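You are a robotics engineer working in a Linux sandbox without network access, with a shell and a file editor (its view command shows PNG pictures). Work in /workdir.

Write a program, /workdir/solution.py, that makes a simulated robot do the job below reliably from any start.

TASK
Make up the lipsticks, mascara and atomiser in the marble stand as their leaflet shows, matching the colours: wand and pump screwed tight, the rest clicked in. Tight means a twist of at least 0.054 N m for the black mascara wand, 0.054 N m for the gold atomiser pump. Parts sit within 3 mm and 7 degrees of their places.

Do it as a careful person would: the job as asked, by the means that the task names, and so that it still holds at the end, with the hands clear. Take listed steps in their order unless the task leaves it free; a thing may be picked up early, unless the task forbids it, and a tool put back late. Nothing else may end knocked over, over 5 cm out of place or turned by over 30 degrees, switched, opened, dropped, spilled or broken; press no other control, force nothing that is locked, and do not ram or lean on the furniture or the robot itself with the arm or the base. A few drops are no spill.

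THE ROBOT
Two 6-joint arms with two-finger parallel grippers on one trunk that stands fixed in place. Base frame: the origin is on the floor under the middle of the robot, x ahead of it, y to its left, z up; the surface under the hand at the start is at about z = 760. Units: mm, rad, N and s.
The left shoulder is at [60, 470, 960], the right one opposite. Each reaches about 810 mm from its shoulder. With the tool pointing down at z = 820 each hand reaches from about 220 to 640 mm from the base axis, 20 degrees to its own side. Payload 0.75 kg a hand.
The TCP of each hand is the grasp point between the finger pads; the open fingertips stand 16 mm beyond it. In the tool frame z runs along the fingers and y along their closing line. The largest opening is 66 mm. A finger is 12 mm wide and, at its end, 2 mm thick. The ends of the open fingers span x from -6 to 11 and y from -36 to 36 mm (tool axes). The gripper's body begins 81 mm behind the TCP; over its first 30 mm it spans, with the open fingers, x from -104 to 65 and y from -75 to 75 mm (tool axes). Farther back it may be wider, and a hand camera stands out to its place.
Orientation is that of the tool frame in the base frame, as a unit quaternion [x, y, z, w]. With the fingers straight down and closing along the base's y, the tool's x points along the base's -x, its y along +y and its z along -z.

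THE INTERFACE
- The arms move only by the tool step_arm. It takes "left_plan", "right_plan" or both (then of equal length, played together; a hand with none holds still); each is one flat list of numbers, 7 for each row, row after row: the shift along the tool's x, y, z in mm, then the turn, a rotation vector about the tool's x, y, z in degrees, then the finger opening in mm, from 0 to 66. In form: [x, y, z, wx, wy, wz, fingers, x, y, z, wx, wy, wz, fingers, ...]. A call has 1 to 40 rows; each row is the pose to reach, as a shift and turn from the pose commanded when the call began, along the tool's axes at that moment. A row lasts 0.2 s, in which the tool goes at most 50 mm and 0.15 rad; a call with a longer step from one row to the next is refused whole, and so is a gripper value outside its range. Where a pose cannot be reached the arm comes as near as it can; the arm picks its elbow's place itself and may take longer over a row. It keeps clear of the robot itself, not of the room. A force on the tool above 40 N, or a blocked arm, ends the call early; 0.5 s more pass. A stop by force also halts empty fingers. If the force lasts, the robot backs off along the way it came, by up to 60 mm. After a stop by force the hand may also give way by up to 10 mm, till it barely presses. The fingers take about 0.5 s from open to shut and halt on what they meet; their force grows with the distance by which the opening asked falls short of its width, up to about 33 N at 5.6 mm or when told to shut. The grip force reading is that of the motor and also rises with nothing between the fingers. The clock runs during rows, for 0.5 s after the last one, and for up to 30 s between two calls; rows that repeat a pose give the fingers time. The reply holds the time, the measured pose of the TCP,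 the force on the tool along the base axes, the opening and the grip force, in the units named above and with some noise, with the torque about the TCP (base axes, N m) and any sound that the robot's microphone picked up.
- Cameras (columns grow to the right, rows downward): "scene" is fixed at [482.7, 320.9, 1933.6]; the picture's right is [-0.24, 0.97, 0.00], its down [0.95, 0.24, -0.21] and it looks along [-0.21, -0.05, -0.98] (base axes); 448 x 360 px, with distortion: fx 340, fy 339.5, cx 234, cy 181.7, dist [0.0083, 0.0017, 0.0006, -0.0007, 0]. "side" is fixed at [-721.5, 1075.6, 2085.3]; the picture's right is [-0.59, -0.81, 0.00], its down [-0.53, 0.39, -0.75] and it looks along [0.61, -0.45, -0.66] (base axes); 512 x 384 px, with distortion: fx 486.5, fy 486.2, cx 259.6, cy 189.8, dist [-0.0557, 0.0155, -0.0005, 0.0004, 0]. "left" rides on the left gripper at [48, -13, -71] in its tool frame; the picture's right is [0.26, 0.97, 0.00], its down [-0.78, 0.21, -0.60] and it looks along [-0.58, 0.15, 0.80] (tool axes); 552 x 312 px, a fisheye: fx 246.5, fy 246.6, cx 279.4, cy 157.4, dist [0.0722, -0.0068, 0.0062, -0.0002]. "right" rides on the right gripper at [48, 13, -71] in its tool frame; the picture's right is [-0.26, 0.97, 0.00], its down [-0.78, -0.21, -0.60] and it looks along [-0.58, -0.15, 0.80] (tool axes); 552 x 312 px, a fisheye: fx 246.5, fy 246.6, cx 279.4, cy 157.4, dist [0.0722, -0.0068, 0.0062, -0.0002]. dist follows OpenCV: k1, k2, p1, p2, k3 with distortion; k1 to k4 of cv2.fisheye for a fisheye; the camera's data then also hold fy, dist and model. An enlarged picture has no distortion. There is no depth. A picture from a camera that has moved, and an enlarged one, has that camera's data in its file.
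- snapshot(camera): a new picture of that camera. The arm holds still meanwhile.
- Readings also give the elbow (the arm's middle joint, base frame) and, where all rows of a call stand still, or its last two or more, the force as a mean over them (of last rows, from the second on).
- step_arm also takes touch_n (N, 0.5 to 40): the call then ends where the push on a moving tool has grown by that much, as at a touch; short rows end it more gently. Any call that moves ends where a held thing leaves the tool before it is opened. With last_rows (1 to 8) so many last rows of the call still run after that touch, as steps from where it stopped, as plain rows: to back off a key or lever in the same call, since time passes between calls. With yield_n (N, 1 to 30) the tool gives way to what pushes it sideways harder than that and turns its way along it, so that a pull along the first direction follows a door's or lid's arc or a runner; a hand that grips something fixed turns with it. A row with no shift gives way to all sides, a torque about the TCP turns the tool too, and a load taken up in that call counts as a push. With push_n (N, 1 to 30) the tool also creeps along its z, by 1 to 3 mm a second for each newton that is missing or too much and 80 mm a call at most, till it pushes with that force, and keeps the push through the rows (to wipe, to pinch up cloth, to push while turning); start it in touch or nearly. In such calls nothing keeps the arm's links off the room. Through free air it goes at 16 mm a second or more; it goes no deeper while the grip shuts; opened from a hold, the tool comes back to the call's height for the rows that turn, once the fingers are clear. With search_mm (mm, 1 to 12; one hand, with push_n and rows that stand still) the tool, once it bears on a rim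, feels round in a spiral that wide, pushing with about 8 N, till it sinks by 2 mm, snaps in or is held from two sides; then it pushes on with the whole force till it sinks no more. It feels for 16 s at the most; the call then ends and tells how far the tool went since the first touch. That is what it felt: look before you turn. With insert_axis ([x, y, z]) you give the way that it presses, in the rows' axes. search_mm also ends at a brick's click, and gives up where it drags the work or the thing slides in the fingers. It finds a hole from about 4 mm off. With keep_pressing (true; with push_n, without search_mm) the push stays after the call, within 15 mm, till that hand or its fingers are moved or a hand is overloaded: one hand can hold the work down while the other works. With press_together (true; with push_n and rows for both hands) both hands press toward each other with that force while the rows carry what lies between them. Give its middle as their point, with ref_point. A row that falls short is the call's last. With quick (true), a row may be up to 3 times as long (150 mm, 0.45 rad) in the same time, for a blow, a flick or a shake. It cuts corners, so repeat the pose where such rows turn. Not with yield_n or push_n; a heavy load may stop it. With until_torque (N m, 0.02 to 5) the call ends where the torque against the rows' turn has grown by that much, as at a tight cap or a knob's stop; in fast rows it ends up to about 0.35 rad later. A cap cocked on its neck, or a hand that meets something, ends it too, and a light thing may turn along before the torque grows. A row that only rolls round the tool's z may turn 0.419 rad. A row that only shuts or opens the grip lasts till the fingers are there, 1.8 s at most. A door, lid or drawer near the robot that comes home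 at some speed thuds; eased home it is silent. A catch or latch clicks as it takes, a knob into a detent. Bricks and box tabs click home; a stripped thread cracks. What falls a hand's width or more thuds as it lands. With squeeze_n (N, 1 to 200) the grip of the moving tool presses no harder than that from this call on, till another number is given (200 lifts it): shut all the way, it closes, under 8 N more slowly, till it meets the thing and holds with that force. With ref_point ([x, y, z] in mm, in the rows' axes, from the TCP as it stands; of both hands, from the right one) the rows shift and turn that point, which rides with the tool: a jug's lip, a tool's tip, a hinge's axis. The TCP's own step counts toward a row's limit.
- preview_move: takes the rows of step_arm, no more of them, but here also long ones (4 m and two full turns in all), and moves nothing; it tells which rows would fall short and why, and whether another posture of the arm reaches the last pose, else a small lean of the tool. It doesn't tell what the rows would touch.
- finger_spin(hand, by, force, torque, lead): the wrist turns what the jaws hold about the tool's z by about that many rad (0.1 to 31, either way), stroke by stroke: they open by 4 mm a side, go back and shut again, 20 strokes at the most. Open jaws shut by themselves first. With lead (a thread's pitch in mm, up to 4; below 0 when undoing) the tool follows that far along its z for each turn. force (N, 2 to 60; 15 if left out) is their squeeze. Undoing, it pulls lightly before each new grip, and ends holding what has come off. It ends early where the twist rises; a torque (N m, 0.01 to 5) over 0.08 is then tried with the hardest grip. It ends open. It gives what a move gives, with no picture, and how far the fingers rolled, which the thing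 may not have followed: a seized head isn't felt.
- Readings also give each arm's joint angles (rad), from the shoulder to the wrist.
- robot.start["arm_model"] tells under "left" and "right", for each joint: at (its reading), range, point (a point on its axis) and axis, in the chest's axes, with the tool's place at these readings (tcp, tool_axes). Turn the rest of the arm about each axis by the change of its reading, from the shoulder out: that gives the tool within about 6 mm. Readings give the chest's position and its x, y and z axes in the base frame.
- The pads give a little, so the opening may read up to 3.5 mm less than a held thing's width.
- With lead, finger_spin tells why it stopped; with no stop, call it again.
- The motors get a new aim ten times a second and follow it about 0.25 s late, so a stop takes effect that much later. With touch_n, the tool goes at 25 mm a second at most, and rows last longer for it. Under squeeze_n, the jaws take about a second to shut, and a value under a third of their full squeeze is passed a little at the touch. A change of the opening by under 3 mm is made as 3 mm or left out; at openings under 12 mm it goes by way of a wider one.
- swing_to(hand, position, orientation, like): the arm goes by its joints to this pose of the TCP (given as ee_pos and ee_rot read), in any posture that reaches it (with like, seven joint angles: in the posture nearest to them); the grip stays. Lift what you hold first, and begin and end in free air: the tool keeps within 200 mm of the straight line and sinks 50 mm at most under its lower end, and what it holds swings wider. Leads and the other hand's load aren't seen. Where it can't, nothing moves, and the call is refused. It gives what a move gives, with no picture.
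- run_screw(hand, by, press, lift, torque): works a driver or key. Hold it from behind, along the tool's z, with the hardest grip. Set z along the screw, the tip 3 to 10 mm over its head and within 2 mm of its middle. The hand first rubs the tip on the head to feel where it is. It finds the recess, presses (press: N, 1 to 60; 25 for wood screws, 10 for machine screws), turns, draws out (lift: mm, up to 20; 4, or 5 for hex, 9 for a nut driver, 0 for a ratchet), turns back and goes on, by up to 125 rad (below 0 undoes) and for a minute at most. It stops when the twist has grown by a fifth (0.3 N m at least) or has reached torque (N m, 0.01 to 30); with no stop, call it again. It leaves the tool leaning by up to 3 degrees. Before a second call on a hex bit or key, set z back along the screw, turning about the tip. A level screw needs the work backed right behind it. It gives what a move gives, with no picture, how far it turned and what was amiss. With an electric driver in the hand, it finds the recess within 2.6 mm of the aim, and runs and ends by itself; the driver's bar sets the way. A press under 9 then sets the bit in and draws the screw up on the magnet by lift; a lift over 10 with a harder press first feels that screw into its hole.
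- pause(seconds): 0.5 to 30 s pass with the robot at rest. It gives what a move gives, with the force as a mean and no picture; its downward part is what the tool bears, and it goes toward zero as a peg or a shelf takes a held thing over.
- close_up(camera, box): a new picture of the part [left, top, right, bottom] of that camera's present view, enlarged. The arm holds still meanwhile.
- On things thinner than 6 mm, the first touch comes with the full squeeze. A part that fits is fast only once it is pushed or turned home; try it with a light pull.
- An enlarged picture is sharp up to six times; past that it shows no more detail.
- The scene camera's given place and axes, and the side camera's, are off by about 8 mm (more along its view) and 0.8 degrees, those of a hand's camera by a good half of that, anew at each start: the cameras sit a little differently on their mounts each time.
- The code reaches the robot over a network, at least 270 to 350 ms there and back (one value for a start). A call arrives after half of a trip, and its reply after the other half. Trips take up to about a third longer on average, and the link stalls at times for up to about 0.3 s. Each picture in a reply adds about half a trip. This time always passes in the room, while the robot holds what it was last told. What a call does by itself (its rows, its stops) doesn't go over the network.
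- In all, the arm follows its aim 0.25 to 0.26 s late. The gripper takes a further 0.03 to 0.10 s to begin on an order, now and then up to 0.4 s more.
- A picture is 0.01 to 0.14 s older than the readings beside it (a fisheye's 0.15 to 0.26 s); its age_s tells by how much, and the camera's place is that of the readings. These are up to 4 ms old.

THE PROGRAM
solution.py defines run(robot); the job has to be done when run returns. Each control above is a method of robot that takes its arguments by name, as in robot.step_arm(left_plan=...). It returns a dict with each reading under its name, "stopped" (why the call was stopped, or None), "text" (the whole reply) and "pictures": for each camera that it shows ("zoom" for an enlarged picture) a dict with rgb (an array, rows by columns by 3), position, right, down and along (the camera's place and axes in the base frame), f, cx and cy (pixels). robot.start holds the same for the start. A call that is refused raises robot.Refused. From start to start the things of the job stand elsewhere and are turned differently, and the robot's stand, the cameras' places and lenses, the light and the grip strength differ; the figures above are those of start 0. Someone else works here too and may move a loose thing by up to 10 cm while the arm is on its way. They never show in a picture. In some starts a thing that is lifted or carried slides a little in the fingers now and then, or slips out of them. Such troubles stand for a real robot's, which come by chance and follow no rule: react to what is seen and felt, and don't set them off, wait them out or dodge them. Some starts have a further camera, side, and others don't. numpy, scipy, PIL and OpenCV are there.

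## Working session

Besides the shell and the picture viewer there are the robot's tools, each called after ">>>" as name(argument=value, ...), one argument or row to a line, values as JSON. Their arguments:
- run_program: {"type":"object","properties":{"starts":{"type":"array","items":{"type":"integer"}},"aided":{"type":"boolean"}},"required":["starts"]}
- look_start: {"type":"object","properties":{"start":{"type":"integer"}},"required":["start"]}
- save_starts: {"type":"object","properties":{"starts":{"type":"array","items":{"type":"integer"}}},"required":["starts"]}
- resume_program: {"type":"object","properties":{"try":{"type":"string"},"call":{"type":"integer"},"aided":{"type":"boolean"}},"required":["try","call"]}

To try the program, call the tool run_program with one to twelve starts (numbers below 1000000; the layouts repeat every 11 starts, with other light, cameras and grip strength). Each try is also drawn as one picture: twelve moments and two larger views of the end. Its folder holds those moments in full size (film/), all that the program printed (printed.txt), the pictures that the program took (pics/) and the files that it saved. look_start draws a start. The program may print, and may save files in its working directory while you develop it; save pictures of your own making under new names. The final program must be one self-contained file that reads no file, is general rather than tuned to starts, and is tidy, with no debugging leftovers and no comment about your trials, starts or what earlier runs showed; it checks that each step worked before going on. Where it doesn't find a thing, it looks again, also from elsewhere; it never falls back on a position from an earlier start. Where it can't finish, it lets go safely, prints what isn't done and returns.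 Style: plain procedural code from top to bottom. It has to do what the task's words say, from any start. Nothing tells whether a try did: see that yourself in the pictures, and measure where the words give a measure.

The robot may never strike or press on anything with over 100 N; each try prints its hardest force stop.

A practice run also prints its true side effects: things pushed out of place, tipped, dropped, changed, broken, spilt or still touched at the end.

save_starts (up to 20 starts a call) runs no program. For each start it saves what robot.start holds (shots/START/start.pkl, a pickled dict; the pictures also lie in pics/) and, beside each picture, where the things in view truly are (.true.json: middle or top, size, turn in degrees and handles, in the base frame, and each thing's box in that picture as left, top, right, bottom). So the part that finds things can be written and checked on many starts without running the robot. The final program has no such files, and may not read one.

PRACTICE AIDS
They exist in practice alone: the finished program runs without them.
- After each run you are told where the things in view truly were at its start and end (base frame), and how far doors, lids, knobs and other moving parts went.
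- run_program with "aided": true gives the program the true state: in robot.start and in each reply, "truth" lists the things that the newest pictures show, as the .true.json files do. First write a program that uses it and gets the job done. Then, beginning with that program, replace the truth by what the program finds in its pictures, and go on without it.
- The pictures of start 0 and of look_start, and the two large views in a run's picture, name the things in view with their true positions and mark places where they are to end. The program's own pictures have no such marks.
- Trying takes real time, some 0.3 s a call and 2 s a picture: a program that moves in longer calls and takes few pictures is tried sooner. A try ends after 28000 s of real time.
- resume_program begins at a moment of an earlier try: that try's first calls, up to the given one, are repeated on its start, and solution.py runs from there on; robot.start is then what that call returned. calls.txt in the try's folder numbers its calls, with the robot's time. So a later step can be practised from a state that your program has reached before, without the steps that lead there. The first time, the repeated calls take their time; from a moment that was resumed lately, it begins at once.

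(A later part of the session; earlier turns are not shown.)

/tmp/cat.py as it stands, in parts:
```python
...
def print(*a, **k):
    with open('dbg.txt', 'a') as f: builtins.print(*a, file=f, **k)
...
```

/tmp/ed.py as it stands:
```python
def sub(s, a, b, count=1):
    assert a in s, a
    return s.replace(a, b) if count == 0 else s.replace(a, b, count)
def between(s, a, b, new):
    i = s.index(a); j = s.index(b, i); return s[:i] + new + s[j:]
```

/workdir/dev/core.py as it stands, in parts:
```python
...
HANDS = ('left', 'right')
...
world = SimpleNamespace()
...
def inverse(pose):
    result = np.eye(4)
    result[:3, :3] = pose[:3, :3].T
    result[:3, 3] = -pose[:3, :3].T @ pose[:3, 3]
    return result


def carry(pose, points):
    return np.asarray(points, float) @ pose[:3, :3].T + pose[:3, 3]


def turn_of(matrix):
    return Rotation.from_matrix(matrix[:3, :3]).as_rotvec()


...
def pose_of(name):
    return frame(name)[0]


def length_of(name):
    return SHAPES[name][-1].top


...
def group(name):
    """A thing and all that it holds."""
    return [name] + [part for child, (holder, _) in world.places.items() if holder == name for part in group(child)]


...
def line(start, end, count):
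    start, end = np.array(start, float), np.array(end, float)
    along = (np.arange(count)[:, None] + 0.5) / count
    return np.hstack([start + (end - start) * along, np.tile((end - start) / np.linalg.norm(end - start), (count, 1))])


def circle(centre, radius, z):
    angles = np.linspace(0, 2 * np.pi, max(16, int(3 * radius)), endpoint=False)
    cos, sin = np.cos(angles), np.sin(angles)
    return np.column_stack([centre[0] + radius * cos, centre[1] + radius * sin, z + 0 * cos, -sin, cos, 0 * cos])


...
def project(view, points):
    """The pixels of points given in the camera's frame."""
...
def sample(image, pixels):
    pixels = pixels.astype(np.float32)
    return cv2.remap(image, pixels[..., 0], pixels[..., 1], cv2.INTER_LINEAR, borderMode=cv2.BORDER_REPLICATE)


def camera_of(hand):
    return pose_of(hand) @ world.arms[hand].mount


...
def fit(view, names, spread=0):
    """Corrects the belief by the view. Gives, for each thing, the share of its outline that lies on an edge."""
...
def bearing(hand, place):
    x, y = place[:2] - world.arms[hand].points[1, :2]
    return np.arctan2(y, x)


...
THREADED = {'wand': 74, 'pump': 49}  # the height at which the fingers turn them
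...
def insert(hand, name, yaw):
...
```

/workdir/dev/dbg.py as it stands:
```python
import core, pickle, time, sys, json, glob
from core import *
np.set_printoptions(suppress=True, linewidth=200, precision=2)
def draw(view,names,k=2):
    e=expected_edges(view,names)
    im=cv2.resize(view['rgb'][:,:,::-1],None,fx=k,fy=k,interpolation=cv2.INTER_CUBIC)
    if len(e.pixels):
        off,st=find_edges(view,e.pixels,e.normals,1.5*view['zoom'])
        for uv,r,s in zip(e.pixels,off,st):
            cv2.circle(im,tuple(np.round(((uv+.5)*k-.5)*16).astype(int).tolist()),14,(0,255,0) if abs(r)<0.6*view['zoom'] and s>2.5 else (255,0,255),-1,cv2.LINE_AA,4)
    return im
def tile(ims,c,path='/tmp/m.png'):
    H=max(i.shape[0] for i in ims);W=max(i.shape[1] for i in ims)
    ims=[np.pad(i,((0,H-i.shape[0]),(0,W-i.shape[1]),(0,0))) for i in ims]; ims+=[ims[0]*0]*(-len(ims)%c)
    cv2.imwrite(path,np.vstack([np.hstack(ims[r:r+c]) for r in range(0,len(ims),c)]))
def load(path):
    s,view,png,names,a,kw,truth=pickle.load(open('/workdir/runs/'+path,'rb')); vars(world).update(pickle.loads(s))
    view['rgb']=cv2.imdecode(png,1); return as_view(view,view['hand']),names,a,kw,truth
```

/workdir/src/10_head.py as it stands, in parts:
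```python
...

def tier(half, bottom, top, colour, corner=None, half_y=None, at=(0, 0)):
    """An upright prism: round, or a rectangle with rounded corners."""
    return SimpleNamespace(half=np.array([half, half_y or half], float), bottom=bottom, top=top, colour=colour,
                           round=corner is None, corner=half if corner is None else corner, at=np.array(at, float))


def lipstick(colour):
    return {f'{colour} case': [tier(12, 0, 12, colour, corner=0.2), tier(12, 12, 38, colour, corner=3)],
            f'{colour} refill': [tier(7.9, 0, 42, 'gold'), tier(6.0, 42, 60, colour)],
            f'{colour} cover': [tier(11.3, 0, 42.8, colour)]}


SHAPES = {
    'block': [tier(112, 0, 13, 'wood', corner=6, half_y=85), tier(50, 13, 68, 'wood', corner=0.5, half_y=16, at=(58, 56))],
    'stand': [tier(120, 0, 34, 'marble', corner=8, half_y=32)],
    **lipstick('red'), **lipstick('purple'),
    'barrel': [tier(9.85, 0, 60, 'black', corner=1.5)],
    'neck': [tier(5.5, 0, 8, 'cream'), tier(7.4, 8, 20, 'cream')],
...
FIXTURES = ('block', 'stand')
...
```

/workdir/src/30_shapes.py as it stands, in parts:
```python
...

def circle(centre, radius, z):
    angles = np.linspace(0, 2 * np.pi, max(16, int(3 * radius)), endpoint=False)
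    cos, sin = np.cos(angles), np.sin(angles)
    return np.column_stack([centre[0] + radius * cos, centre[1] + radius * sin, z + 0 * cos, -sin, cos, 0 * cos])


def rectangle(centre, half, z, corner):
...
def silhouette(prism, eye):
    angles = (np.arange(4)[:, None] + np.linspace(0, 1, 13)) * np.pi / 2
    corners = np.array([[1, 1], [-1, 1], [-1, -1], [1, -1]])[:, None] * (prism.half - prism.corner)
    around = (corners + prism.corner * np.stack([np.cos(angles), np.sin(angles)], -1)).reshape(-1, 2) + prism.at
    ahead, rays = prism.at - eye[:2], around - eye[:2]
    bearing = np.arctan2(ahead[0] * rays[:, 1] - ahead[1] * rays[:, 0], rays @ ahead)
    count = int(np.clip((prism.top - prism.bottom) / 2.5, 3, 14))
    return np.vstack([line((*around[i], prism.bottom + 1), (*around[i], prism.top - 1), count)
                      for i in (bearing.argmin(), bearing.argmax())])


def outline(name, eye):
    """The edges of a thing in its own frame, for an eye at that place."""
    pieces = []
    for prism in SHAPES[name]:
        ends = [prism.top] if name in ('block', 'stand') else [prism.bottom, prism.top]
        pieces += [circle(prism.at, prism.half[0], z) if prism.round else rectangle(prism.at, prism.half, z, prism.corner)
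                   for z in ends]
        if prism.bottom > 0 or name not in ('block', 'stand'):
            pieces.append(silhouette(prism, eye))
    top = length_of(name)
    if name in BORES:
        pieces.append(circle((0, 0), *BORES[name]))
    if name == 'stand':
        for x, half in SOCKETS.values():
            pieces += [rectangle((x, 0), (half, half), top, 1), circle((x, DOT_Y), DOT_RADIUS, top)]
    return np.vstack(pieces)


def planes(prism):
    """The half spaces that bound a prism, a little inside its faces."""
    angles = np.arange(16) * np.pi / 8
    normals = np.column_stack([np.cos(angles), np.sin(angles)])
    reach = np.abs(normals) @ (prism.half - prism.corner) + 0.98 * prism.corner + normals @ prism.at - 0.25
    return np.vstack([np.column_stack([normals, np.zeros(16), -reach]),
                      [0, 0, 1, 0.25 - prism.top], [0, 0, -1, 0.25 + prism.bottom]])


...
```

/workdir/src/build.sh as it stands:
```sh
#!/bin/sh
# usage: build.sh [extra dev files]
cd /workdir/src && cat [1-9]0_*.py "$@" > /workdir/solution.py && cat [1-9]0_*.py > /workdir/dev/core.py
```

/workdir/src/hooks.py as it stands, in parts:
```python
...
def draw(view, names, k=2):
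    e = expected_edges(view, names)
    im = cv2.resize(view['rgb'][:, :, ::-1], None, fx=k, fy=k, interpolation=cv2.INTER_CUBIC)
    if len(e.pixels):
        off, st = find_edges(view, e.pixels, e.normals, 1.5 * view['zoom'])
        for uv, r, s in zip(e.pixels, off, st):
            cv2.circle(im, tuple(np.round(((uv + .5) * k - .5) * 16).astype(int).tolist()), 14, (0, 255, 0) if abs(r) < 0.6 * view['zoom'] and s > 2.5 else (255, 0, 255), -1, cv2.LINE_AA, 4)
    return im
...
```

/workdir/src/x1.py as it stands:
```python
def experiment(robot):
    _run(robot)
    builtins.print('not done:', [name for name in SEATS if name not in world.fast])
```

View /tmp/m.png

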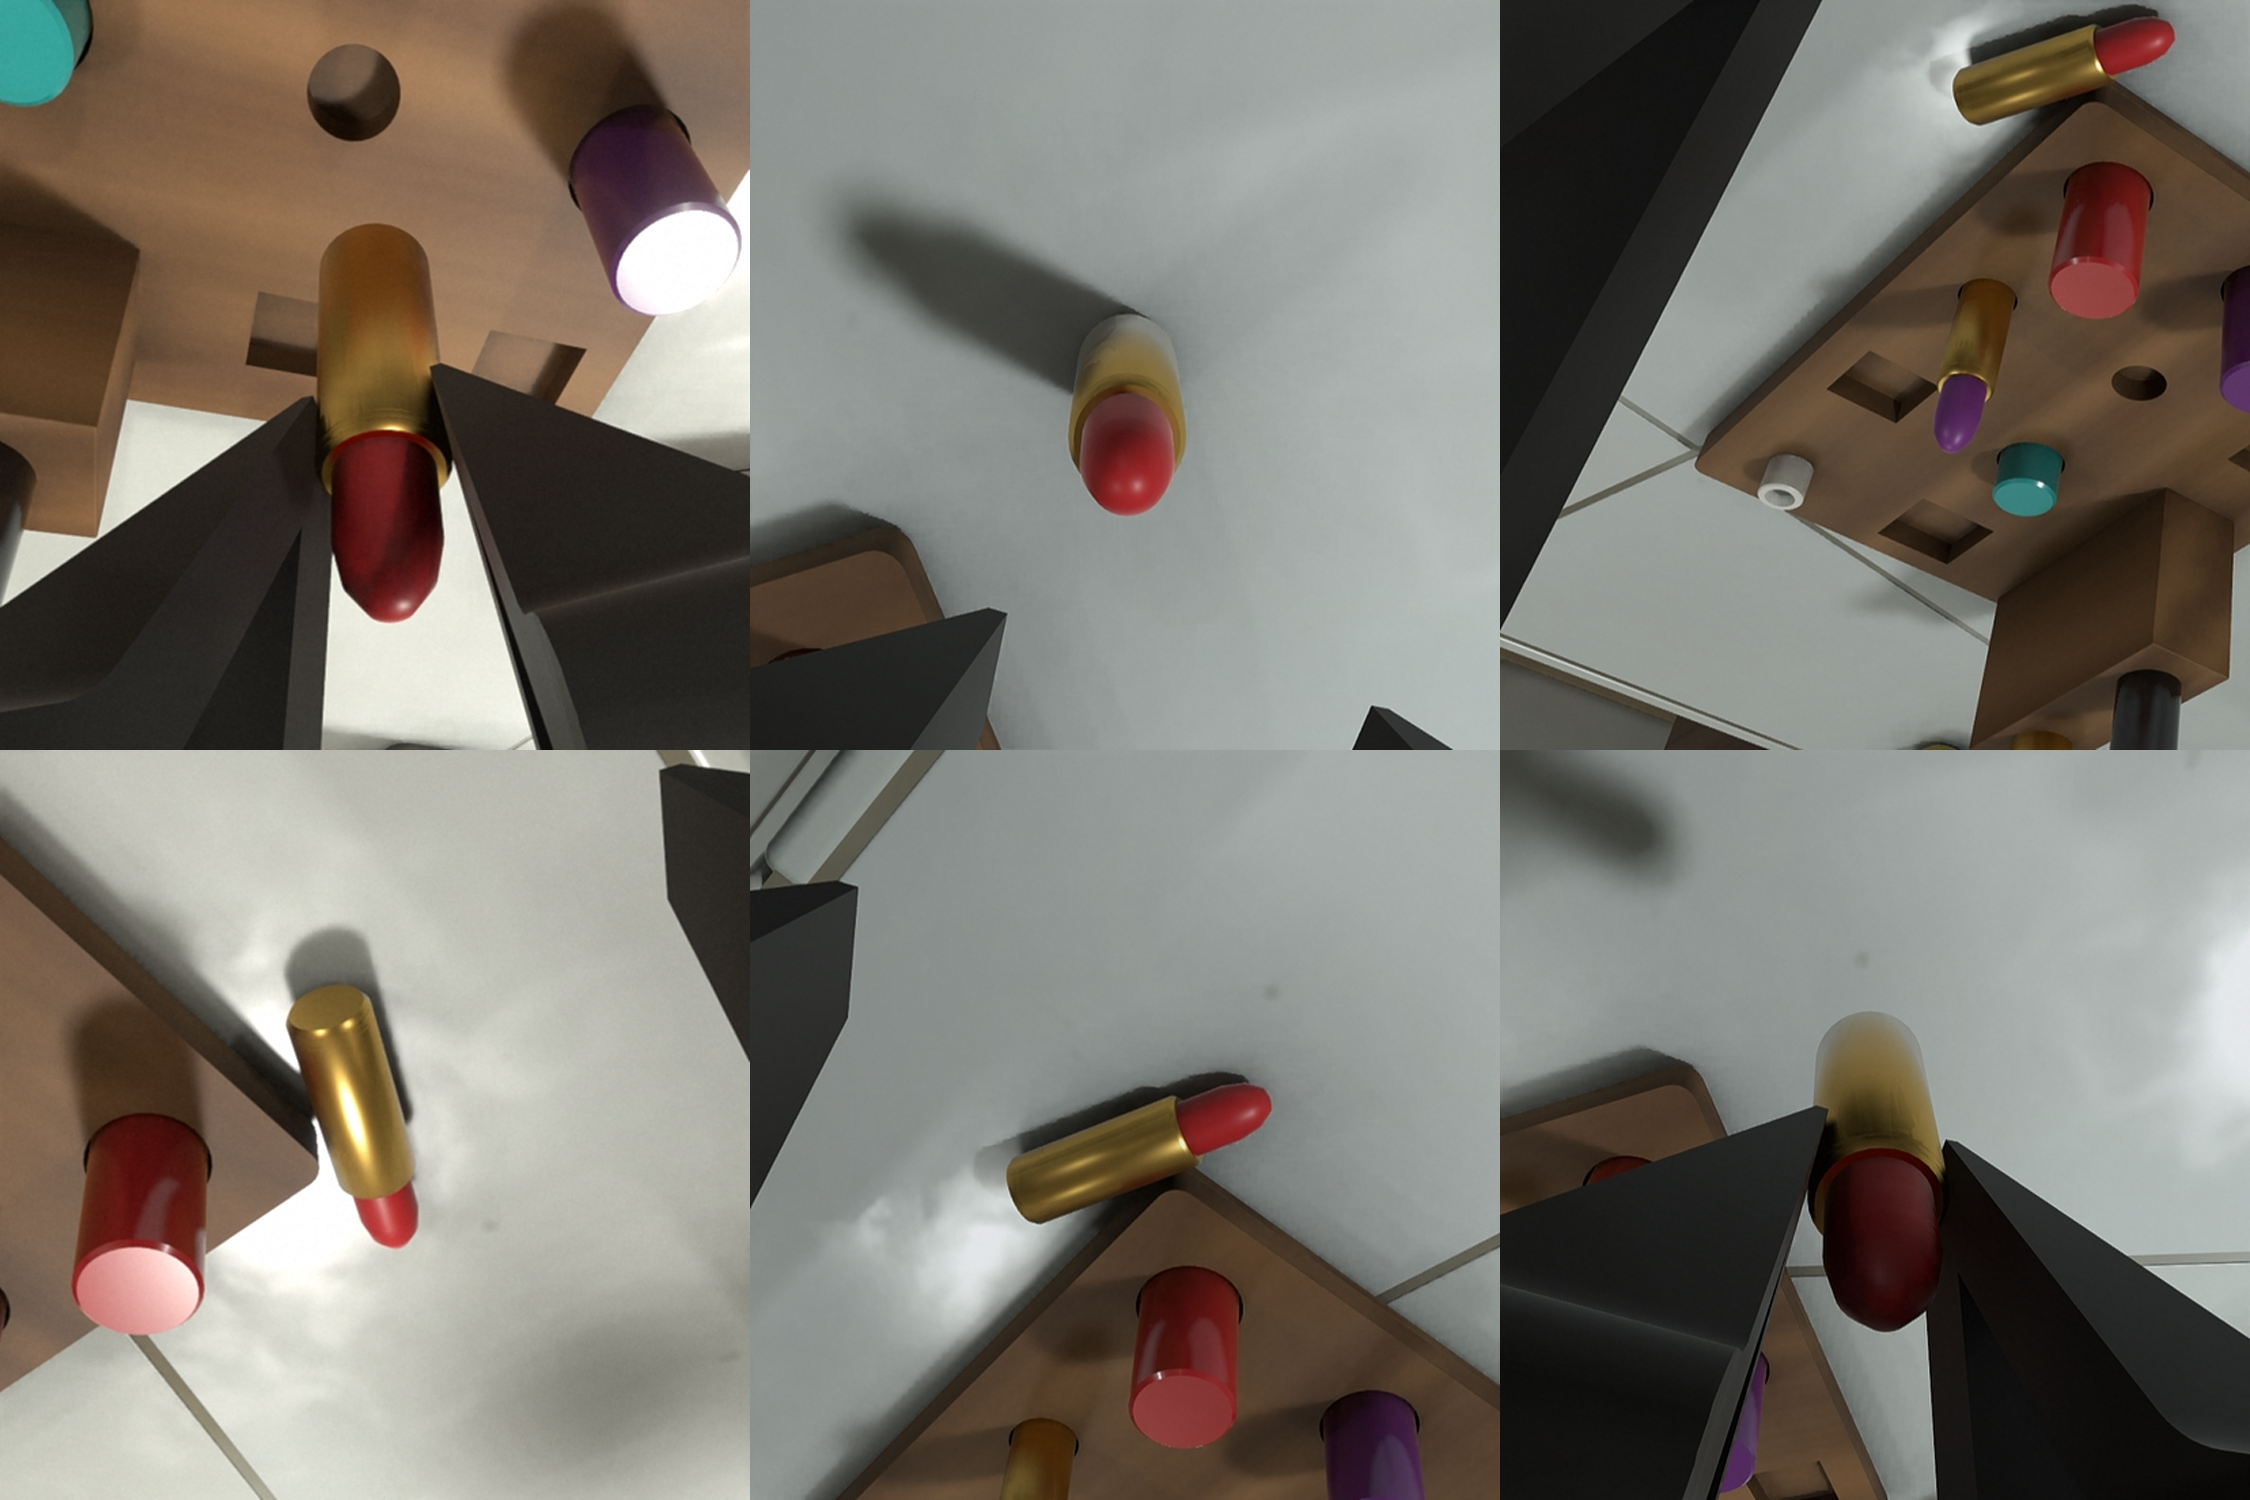

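```bash
cd /workdir/dev; python3 - <<'E'
import json,glob
t=json.load(open(glob.glob('/workdir/start0/pics/*right*.true.json')[0])) if glob.glob('/workdir/start0/pics/*right*.true.json') else None
import pickle
from dbg import *
v,names,a,kw,t=load('038_start63/fits/493.pkl')
for k,x in t.items(): print(k,{a:b for a,b in x.items() if a in('size','centre','tilt')})
E
cat > /tmp/b.py <<'E'
import sys; sys.path.insert(0,'/workdir/dev')
from dbg import *
ims=[]
for p in sys.argv[1:]:
    v,names,a,kw,t=load(p); n=names[-1]; s=fit(v,names,*a,**kw)[n]
    pose=pose_of(n); cam=camera_of(v['hand']); eye=carry(inverse(pose),cam[:3,3]); side=np.array([-eye[1],eye[0],0])/np.hypot(*eye[:2])
    k=16; zz,rr=np.meshgrid(np.arange(-6,68,1/k),np.arange(-12,12,1/k))
    pts=rr[...,None]*side+zz[...,None]*np.array([0,0,1])
    im=sample(v['rgb'],project(v,carry(inverse(cam)@pose,pts)))[:,:,::-1].copy()
    for z in range(0,66,5): cv2.line(im,((z+6)*k,0),((z+6)*k,20),(255,255,0),1); cv2.putText(im,str(z),((z+6)*k,34),0,.45,(255,255,0))
    for z in range(-2,66,2):
        for r in (-8,-6,-4,-2,0,2,4,6,8): cv2.circle(im,((z+6)*k,(r+12)*k),1,(0,255,0),-1)
    print(p,s,eye); ims.append(im)
tile(ims,1)
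E
python3 /tmp/b.py 038_start63/fits/{493,348,507,590}.pkl
```

```text
marble stand {'centre': [482.0, 173.0, 777.0], 'size': [240.0, 64.0, 34.0], 'tilt': 0}
red lipstick case {'centre': [445.0, 256.0, 791.0], 'size': [24.0, 24.0, 38.0], 'tilt': 0}
purple lipstick case {'centre': [470.0, 201.0, 791.0], 'size': [24.0, 24.0, 38.0], 'tilt': 0}
black mascara barrel {'centre': [494.0, 146.0, 802.0], 'size': [20.0, 20.0, 60.0], 'tilt': 0}
teal atomiser flask {'centre': [518.0, 91.0, 803.0], 'size': [28.0, 28.0, 62.0], 'tilt': 0}
red lipstick refill {'centre': [305.0, 22.0, 768.0], 'size': [16.0, 16.0, 60.0], 'tilt': 90}
purple lipstick refill {'centre': [344.0, -59.0, 795.0], 'size': [16.0, 16.0, 60.0], 'tilt': 0}
red lipstick cover {'centre': [340.0, -1.0, 786.0], 'size': [23.0, 23.0, 43.0], 'tilt': 0}
purple lipstick cover {'centre': [398.0, 2.0, 786.0], 'size': [23.0, 23.0, 43.0], 'tilt': 0}
white mascara neck {'centre': [350.0, -175.0, 775.0], 'size': [15.0, 15.0, 20.0], 'tilt': 0}
black mascara wand {'centre': [463.0, -111.0, 825.0], 'size': [21.0, 21.0, 90.0], 'tilt': 0}
gold atomiser pump {'centre': [466.0, -169.0, 820.0], 'size': [21.0, 21.0, 73.0], 'tilt': 0}
teal atomiser cover {'centre': [405.0, -114.0, 776.0], 'size': [21.0, 21.0, 22.0], 'tilt': 0}
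refill block {'centre': [405.0, -85.0, 794.0], 'size': [224.0, 170.0, 68.0], 'tilt': 0}
eye pencil {'centre': [719.0, 82.0, 835.0], 'size': [8.0, 8.0, 155.0], 'tilt': 24}
lip crayon {'centre': [744.0, 83.0, 827.0], 'size': [13.0, 13.0, 135.0], 'tilt': 24}
slim lipstick cap {'centre': [736.0, 157.0, 828.0], 'size': [17.0, 17.0, 30.0], 'tilt': 0}
make-up set leaflet {'centre': [486.0, 613.0, 893.0], 'size': [420.0, 193.0, 265.0], 'tilt': 0}
lipstick cap {'centre': [737.0, 181.0, 816.0], 'size': [20.0, 20.0, 30.0], 'tilt': 0}
rubber mallet {'centre': [680.0, -335.0, 789.0], 'size': [319.0, 101.0, 58.0], 'tilt': 0}
038_start63/fits/493.pkl 0.58 [-249.35  132.72  117.1 ]
038_start63/fits/348.pkl 0.6888888888888889 [-237.89    5.32 -281.33]
038_start63/fits/507.pkl 0.5853658536585366 [-236.47 -203.93   41.78]
038_start63/fits/590.pkl 0.5841584158415841 [-247.08  132.96  120.64]
```

View /tmp/m.png

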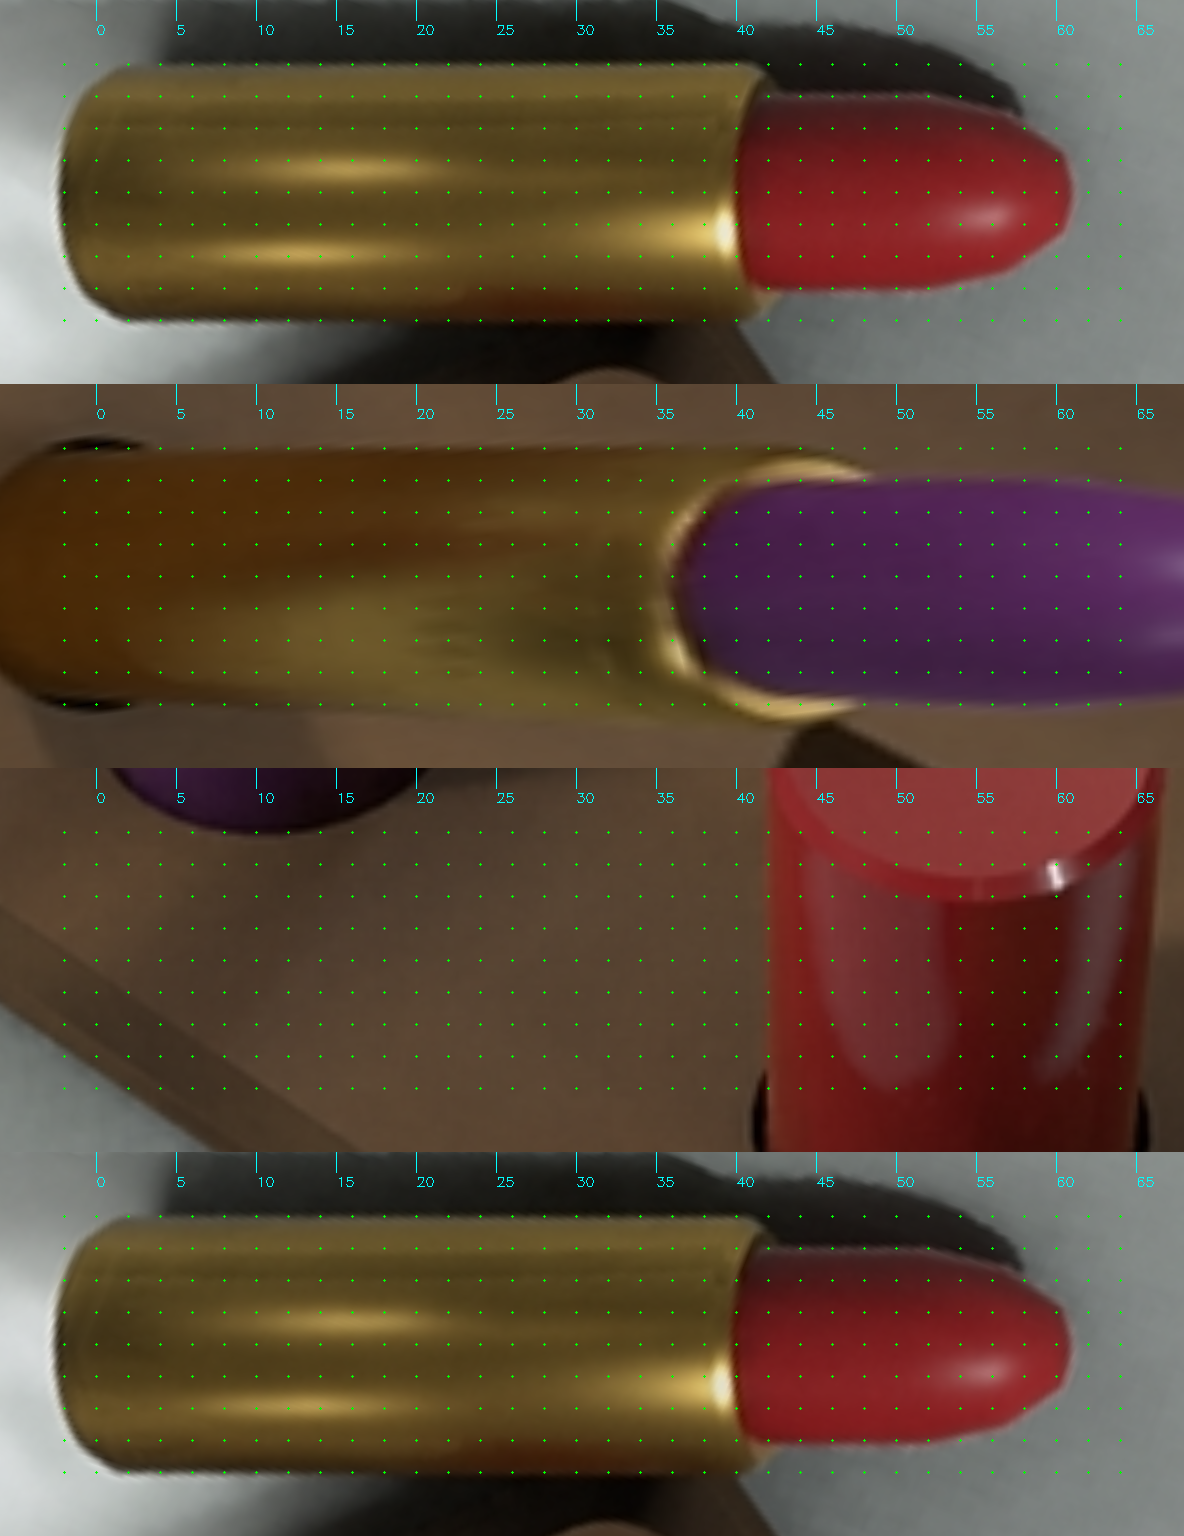

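```bash
cd /workdir/src; cp -r /workdir/src /workdir/old/src_038; cat /tmp/ed.py; python3 - <<'E'
exec(open('/tmp/ed.py').read())
s=open('10_head.py').read()
s=sub(s,'''def tier(half, bottom, top, colour, corner=None, half_y=None, at=(0, 0)):
    """An upright prism: round, or a rectangle with rounded corners."""
    return SimpleNamespace(half=np.array([half, half_y or half], float), bottom=bottom, top=top, colour=colour,
                           round=corner is None, corner=half if corner is None else corner, at=np.array(at, float))
''','''def tier(half, bottom, top, colour, corner=None, half_y=None, at=(0, 0), dome=0, chamfer=0):
    """An upright prism: a rectangle with rounded corners, or round, and then perhaps with a domed or chamfered top."""
    return SimpleNamespace(half=np.array([half, half_y or half], float), bottom=bottom, top=top, colour=colour,
                           round=corner is None, corner=half if corner is None else corner, at=np.array(at, float),
                           dome=dome, chamfer=chamfer)
''')
s=sub(s,"[tier(7.9, 0, 42, 'gold'), tier(6.0, 42, 60, colour)]","[tier(7.9, 0, 42, 'gold', chamfer=0.6), tier(6.15, 42, 60.5, colour, dome=10.5)]")
open('10_head.py','w').write(s)
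s=open('30_shapes.py').read()
s=between(s,"    count = int(np.clip((prism.top - prism.bottom) / 2.5, 3, 14))","    top = length_of(name)\n",'''    top = prism.top - prism.dome
    count = int(np.clip((top - prism.bottom) / 2.5, 3, 14))
    return np.vstack([line((*around[i], prism.bottom + 1), (*around[i], top - 1), count)
                      for i in (bearing.argmin(), bearing.argmax())])


def dome_silhouette(prism, eye):
    """A dome is half of a stretched ball, and a ball's silhouette is a circle."""
    centre, stretch = np.array([0, 0, prism.top - prism.dome]), np.array([*prism.half, prism.dome])
    sight = (eye - centre) / stretch
    turn = Rotation.align_vectors([sight], [(0, 0, 1)])[0].as_matrix()
    near = 1 / max(np.linalg.norm(sight), 1.1)
    ring = (circle((0, 0), np.sqrt(1 - near ** 2), near, 28).reshape(-1, 3) @ turn.T * stretch).reshape(-1, 6)
    return ring[ring[:, 2] > 0] + np.r_[centre, 0, 0, 0]


def outline(name, eye):
    """The edges of a thing in its own frame, for an eye at that place."""
    pieces = []
    for prism in SHAPES[name]:
        if prism.round:
            pieces.append(circle(prism.at, prism.half[0], prism.bottom))
            pieces.append(dome_silhouette(prism, eye) if prism.dome
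                          else circle(prism.at, prism.half[0] - prism.chamfer, prism.top))
        else:
            ends = [prism.top] if name in FIXTURES else [prism.bottom, prism.top]
            pieces += [rectangle(prism.at, prism.half, z, prism.corner) for z in ends]
        if prism.bottom > 0 or name not in FIXTURES:
            pieces.append(silhouette(prism, eye))
''')
s=sub(s,'''def circle(centre, radius, z):
    angles = np.linspace(0, 2 * np.pi, max(16, int(3 * radius)), endpoint=False)''','''def circle(centre, radius, z, least=16):
    angles = np.linspace(0, 2 * np.pi, max(least, int(3 * radius)), endpoint=False)''')
s=sub(s,"[0, 0, 1, 0.25 - prism.top]","[0, 0, 1, 0.25 + prism.dome + prism.chamfer - prism.top]")
open('30_shapes.py','w').write(s)
E
sed -n 25,70p 30_shapes.py; ./build.sh hooks.py x1.py
```

```text
def sub(s, a, b, count=1):
    assert a in s, a
    return s.replace(a, b) if count == 0 else s.replace(a, b, count)
def between(s, a, b, new):
    i = s.index(a); j = s.index(b, i); return s[:i] + new + s[j:]

def silhouette(prism, eye):
    angles = (np.arange(4)[:, None] + np.linspace(0, 1, 13)) * np.pi / 2
    corners = np.array([[1, 1], [-1, 1], [-1, -1], [1, -1]])[:, None] * (prism.half - prism.corner)
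    around = (corners + prism.corner * np.stack([np.cos(angles), np.sin(angles)], -1)).reshape(-1, 2) + prism.at
    ahead, rays = prism.at - eye[:2], around - eye[:2]
    bearing = np.arctan2(ahead[0] * rays[:, 1] - ahead[1] * rays[:, 0], rays @ ahead)
    top = prism.top - prism.dome
    count = int(np.clip((top - prism.bottom) / 2.5, 3, 14))
    return np.vstack([line((*around[i], prism.bottom + 1), (*around[i], top - 1), count)
                      for i in (bearing.argmin(), bearing.argmax())])


def dome_silhouette(prism, eye):
    """A dome is half of a stretched ball, and a ball's silhouette is a circle."""
    centre, stretch = np.array([0, 0, prism.top - prism.dome]), np.array([*prism.half, prism.dome])
    sight = (eye - centre) / stretch
    turn = Rotation.align_vectors([sight], [(0, 0, 1)])[0].as_matrix()
    near = 1 / max(np.linalg.norm(sight), 1.1)
    ring = (circle((0, 0), np.sqrt(1 - near ** 2), near, 28).reshape(-1, 3) @ turn.T * stretch).reshape(-1, 6)
    return ring[ring[:, 2] > 0] + np.r_[centre, 0, 0, 0]


def outline(name, eye):
    """The edges of a thing in its own frame, for an eye at that place."""
    pieces = []
    for prism in SHAPES[name]:
        if prism.round:
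            pieces.append(circle(prism.at, prism.half[0], prism.bottom))
            pieces.append(dome_silhouette(prism, eye) if prism.dome
                          else circle(prism.at, prism.half[0] - prism.chamfer, prism.top))
        else:
            ends = [prism.top] if name in FIXTURES else [prism.bottom, prism.top]
            pieces += [rectangle(prism.at, prism.half, z, prism.corner) for z in ends]
        if prism.bottom > 0 or name not in FIXTURES:
            pieces.append(silhouette(prism, eye))
    top = length_of(name)
    if name in BORES:
        pieces.append(circle((0, 0), *BORES[name]))
    if name == 'stand':
        for x, half in SOCKETS.values():
            pieces += [rectangle((x, 0), (half, half), top, 1), circle((x, DOT_Y), DOT_RADIUS, top)]
    return np.vstack(pieces)


def planes(prism):
```

```bash
cd /workdir/dev; nproc; cat > t28.py <<'E'
# replay the first in-hand fit of each take
import sys,re,os
os.environ['OMP_NUM_THREADS']=os.environ['OPENBLAS_NUM_THREADS']='1'
from dbg import *
from multiprocessing import Pool
def cases(word):
    out=[]
    for f in sorted(glob.glob('/workdir/runs/03[78]_*/dbg.txt')):
        L=open(f).read().split('\n')
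        for i,l in enumerate(L):
            if l.startswith('at grasp'):
                m=re.match(r'  fit (\d+) #\d+ (\w+) z1.5 (.*)\(1\)',L[i+1])
                if m and m.group(3).endswith(word): out.append((f.split('/')[3]+'/fits/%03d.pkl'%int(m.group(1)),m.group(2)))
    return [o for o in out if os.path.exists('/workdir/runs/'+o[0])]
def one(arg):
    p,shape=arg
    if shape: SHAPES.update(shape)
    v,names,a,kw,t=load(p); n=names[-1]; b=world.places[n][1]; s=fit(v,names,*a,**kw)[n]; d=world.places[n][1]
    return np.r_[s,d[:3,3]-b[:3,3],np.degrees(turn_of(d@inverse(b))),np.degrees(np.arccos(-b[2,2]))]
def stats(cs,shape,pool,tag=''):
    r=np.array(pool.map(one,[(c[0],shape) for c in cs]))
    for h in HANDS:
        k=np.array([c[1]==h for c in cs])&(r[:,-1]<(22 if h=='left' else 50))
        if k.any(): print(tag,h,k.sum(),'mean',r[k,:-1].mean(0),'sd',r[k,:-1].std(0),'zmax',np.sort(r[k,3])[[0,1,-2,-1]])
    return r
if __name__=='__main__':
    cs=cases('refill')
    with Pool(8) as pool:
        for tag,(r1,ch,r2,top,dome) in dict(old=(7.9,0,6,60,0),new=(7.9,.6,6.15,60.5,10.5),b=(7.9,0,6.15,60.5,10.5),c=(8,.8,6.2,60.7,10.7)).items():
            stats(cs,{f'{c} refill':[tier(r1,0,42,'gold',chamfer=ch),tier(r2,42,top,c,dome=dome)] for c in('red','purple')},pool,tag)
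E
time python3 t28.py
```

```text
2
old left 45 mean [ 0.5  -0.91  0.6   1.6  -0.51 -2.08  0.  ] sd [0.07 0.64 0.65 0.99 0.7  0.58 0.04] zmax [-0.96 -0.88  3.52  3.64]
old right 44 mean [ 0.57 -1.15  0.04 -0.43  0.19 -1.53 -0.06] sd [0.1  0.3  0.4  0.99 0.94 0.7  0.28] zmax [-1.96 -1.78  2.28  2.46]
new left 45 mean [ 0.76 -0.09  0.41 -0.55 -0.06 -0.71 -0.  ] sd [0.1  0.65 0.62 0.57 0.69 0.39 0.05] zmax [-1.82 -1.81  0.35  0.57]
new right 44 mean [ 0.7  -1.3  -0.05  0.18  0.41 -1.73 -0.11] sd [0.06 0.27 0.43 0.45 0.93 0.31 0.27] zmax [-0.96 -0.66  0.78  1.03]
b left 45 mean [ 0.66 -0.26  0.46 -0.27 -0.02 -0.58  0.  ] sd [0.1  0.74 0.62 0.81 0.68 0.54 0.04] zmax [-1.89 -1.72  1.16  1.62]
b right 44 mean [ 0.67 -1.19 -0.03 -0.27  0.33 -1.07 -0.09] sd [0.06 0.26 0.42 0.49 1.   0.27 0.29] zmax [-2.16 -1.84  0.27  0.86]
c left 45 mean [ 0.81 -0.3   0.42 -0.39 -0.09 -0.98 -0.  ] sd [0.1  0.58 0.64 0.63 0.71 0.34 0.04] zmax [-1.8  -1.67  0.76  1.22]
c right 44 mean [ 0.8  -1.42 -0.04  0.18  0.42 -2.   -0.11] sd [0.06 0.28 0.43 0.37 0.96 0.28 0.28] zmax [-0.61 -0.46  0.69  1.29]
real	0m25.467s
user	0m46.497s
sys	0m2.993s
```

```bash
cd /workdir/src; sed -i "s/tier(7.9, 0, 42, 'gold', chamfer=0.6), tier(6.15, 42, 60.5, colour, dome=10.5)/tier(8, 0, 42, 'gold', chamfer=0.8), tier(6.2, 42, 60.7, colour, dome=10.7)/" 10_head.py; ./build.sh hooks.py x1.py; cd ../dev; cat > t29.py <<'E'
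from t28 import *
with Pool(2) as pool:
    for w in ('case','barrel','flask','e cover','d cover','l cover','neck','wand','pump'):
        cs=cases(w); stats(cs,None,pool,w)
ims=[]
for w in ('case','barrel','flask','d cover','l cover','neck'):
    cs=[c for c in cases(w) if c[1]=='left']
    for p,_ in cs[3:9:5]:
        v,names,a,kw,t=load(p); fit(v,names,*a,**kw); ims.append(draw(v,names,2)[250:850,250:850])
tile(ims,4)
E
python3 t29.py
```

```text
case left 51 mean [ 0.65 -0.65  0.65 -0.05 -0.36 -0.66  0.14] sd [0.04 0.42 0.8  0.36 0.63 0.3  0.39] zmax [-0.61 -0.54  0.88  1.01]
case right 48 mean [ 0.63 -1.42 -0.09  0.86 -0.22 -0.91  0.01] sd [0.06 0.52 0.76 0.64 0.95 0.41 0.62] zmax [-0.81 -0.41  1.89  3.29]
barrel left 29 mean [ 0.64 -0.22  0.22 -0.56 -0.43 -0.52  0.1 ] sd [0.06 0.49 0.62 0.52 0.4  0.33 0.33] zmax [-1.45 -1.2   0.08  1.44]
barrel right 24 mean [ 0.66 -1.1   0.18 -0.09 -0.19 -1.    0.07] sd [0.06 0.32 0.48 0.37 1.   0.22 0.35] zmax [-0.83 -0.49  0.43  1.21]
flask left 29 mean [ 0.63 -0.52  0.21  0.7  -0.01 -0.37  0.35] sd [0.05 0.47 0.53 1.74 0.36 0.45 0.2 ] zmax [-0.45 -0.06  0.98  9.76]
flask right 24 mean [ 0.69 -1.18  0.4   0.76 -0.19 -0.4   0.15] sd [0.04 0.22 0.5  0.22 0.55 0.15 0.25] zmax [0.34 0.39 1.11 1.19]
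e cover left 24 mean [ 0.83 -0.19  0.17 -0.26 -0.22 -0.2  -0.01] sd [0.1  0.35 0.79 0.5  0.23 0.55 0.04] zmax [-1.1  -0.84  0.4   1.61]
e cover right 23 mean [ 0.67 -0.24  0.13 -0.23  0.04  0.66 -0.01] sd [0.09 0.38 0.62 0.56 0.7  0.75 0.23] zmax [-1.54 -1.02  0.36  1.22]
d cover left 19 mean [ 0.86 -0.1   0.15 -0.42 -0.2  -0.34  0.  ] sd [0.05 0.31 0.9  0.31 0.2  0.22 0.03] zmax [-1.05 -0.93  0.12  0.13]
d cover right 19 mean [ 0.69 -0.17  0.01 -0.29 -0.15  0.63  0.05] sd [0.09 0.27 0.57 0.45 0.73 0.98 0.19] zmax [-1.05 -0.92  0.46  0.53]
l cover left 15 mean [ 0.8  -0.4  -0.24  0.09 -0.02 -0.62 -0.03] sd [0.06 0.31 0.7  0.28 0.64 0.7  0.14] zmax [-0.66 -0.29  0.44  0.52]
l cover right 19 mean [ 0.62 -0.22  0.   -0.23  0.77  1.43 -0.24] sd [0.07 0.29 0.63 0.73 1.32 0.58 0.41] zmax [-2.03 -1.79  0.56  0.7 ]
neck left 22 mean [ 0.52 -0.07  0.37 -0.11 -0.04  0.23 -0.  ] sd [0.08 0.45 0.65 0.51 0.44 0.68 0.01] zmax [-1.28 -0.98  0.52  0.88]
neck right 23 mean [ 0.52 -0.09  0.12 -0.32  0.37  0.37 -0.1 ] sd [0.08 0.25 0.69 0.52 0.55 0.52 0.15] zmax [-1.43 -1.05  0.49  0.58]Traceback (most recent call last):
  File "/workdir/dev/t29.py", line 4, in <module>
    cs=cases(w); stats(cs,None,pool,w)
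                 ~~~~~^^^^^^^^^^^^^^^^
  File "/workdir/dev/t28.py", line 23, in stats
    k=np.array([c[1]==h for c in cs])&(r[:,-1]<(22 if h=='left' else 50))
                                       ~^^^^^^
IndexError: too many indices for array: array is 1-dimensional, but 2 were indexed
```

View /tmp/m.png

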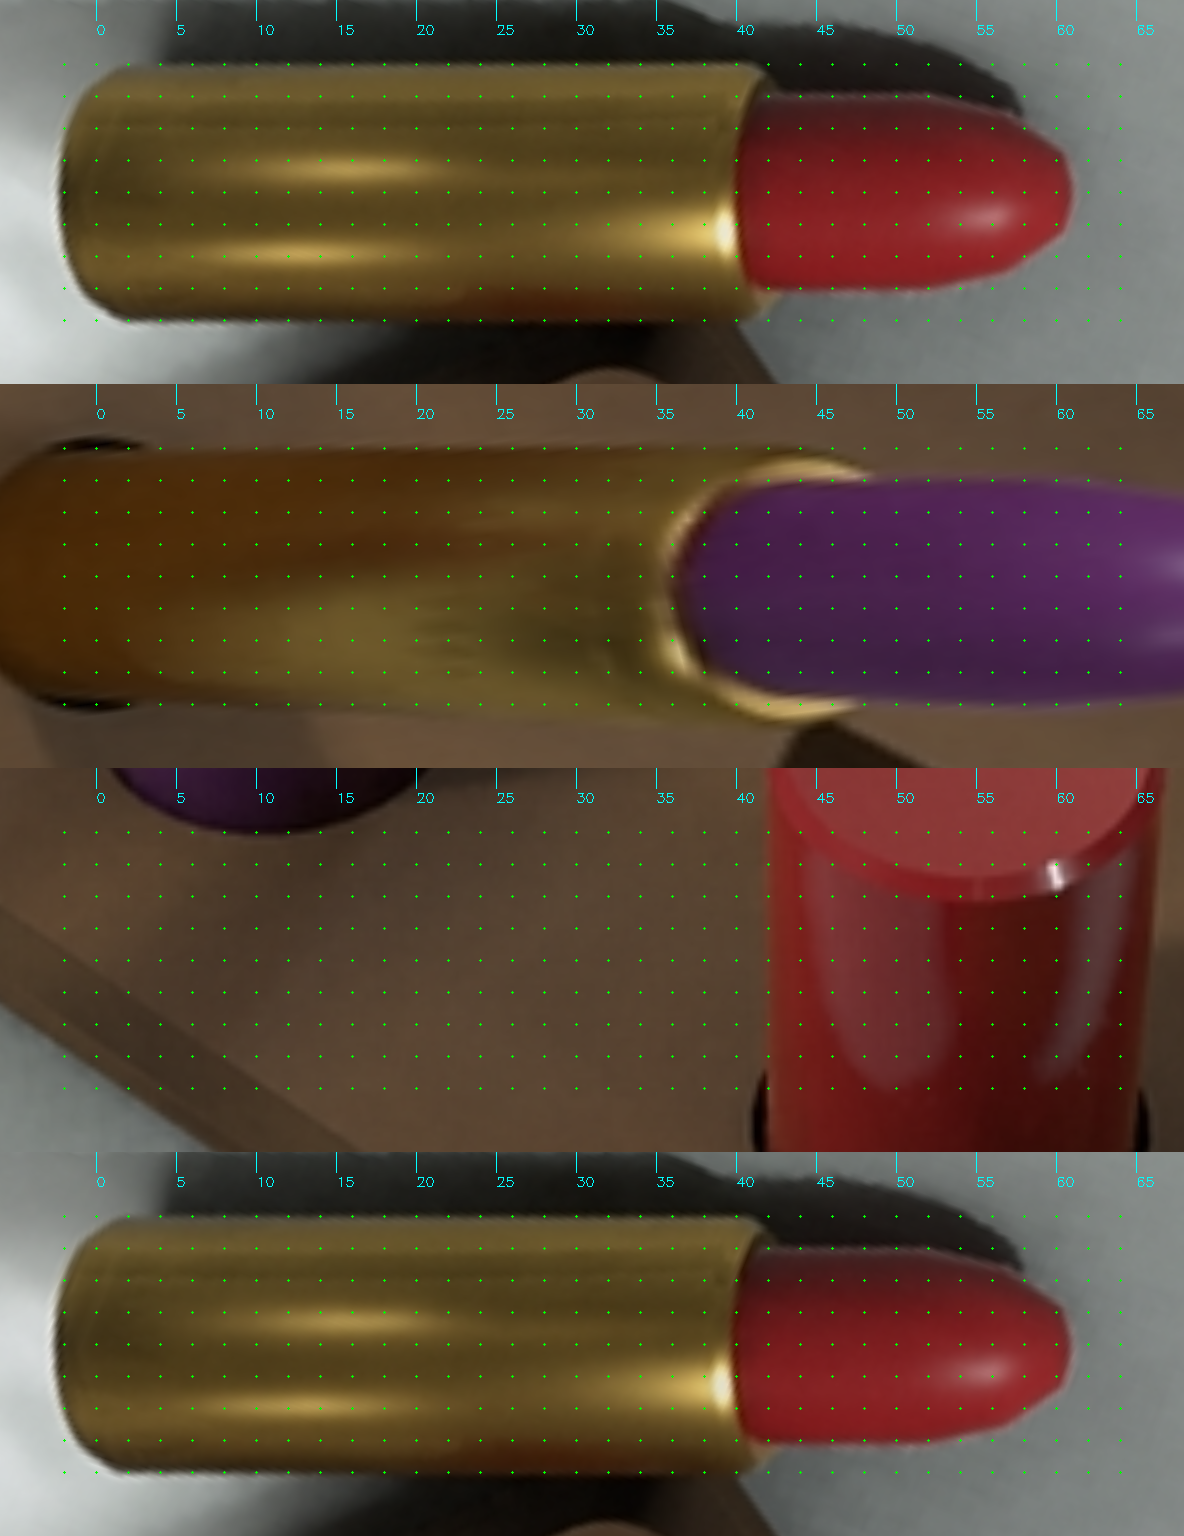

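```bash
cd /workdir/dev; sed -i 's/ z1.5 (/ z1.[3-9] (/' t28.py; cat > t29.py <<'E'
from t28 import *
with Pool(2) as pool:
    for w in ('wand','pump'):
        cs=cases(w); r=np.array(pool.map(one,[(c[0],None) for c in cs])); print(w,len(r),r.mean(0),r.std(0))
ims=[]
for w in ('case','barrel','flask','neck','wand','pump'):
    cs=[c for c in cases(w) if c[1]=='left' or w in THREADED]
    for p,_ in cs[3:9:5]:
        v,names,a,kw,t=load(p); fit(v,names,*a,**kw); im=draw(v,names,2); ims.append(im[250:850,250:850] if w not in THREADED else cv2.resize(im[100:1000,100:1000],(600,600)))
tile(ims,4)
E
python3 t29.py
```

```text
wand 26 [ 0.66 -0.91  0.32 -1.07  0.12 -1.03  0.19 48.84] [0.18 1.85 1.39 1.05 0.48 1.36 0.56 5.24]
pump 25 [ 0.59 -0.17 -0.02 -0.8   0.33 -0.45  0.33 40.9 ] [0.07 0.58 0.7  0.55 0.52 0.63 0.4  9.31]
```

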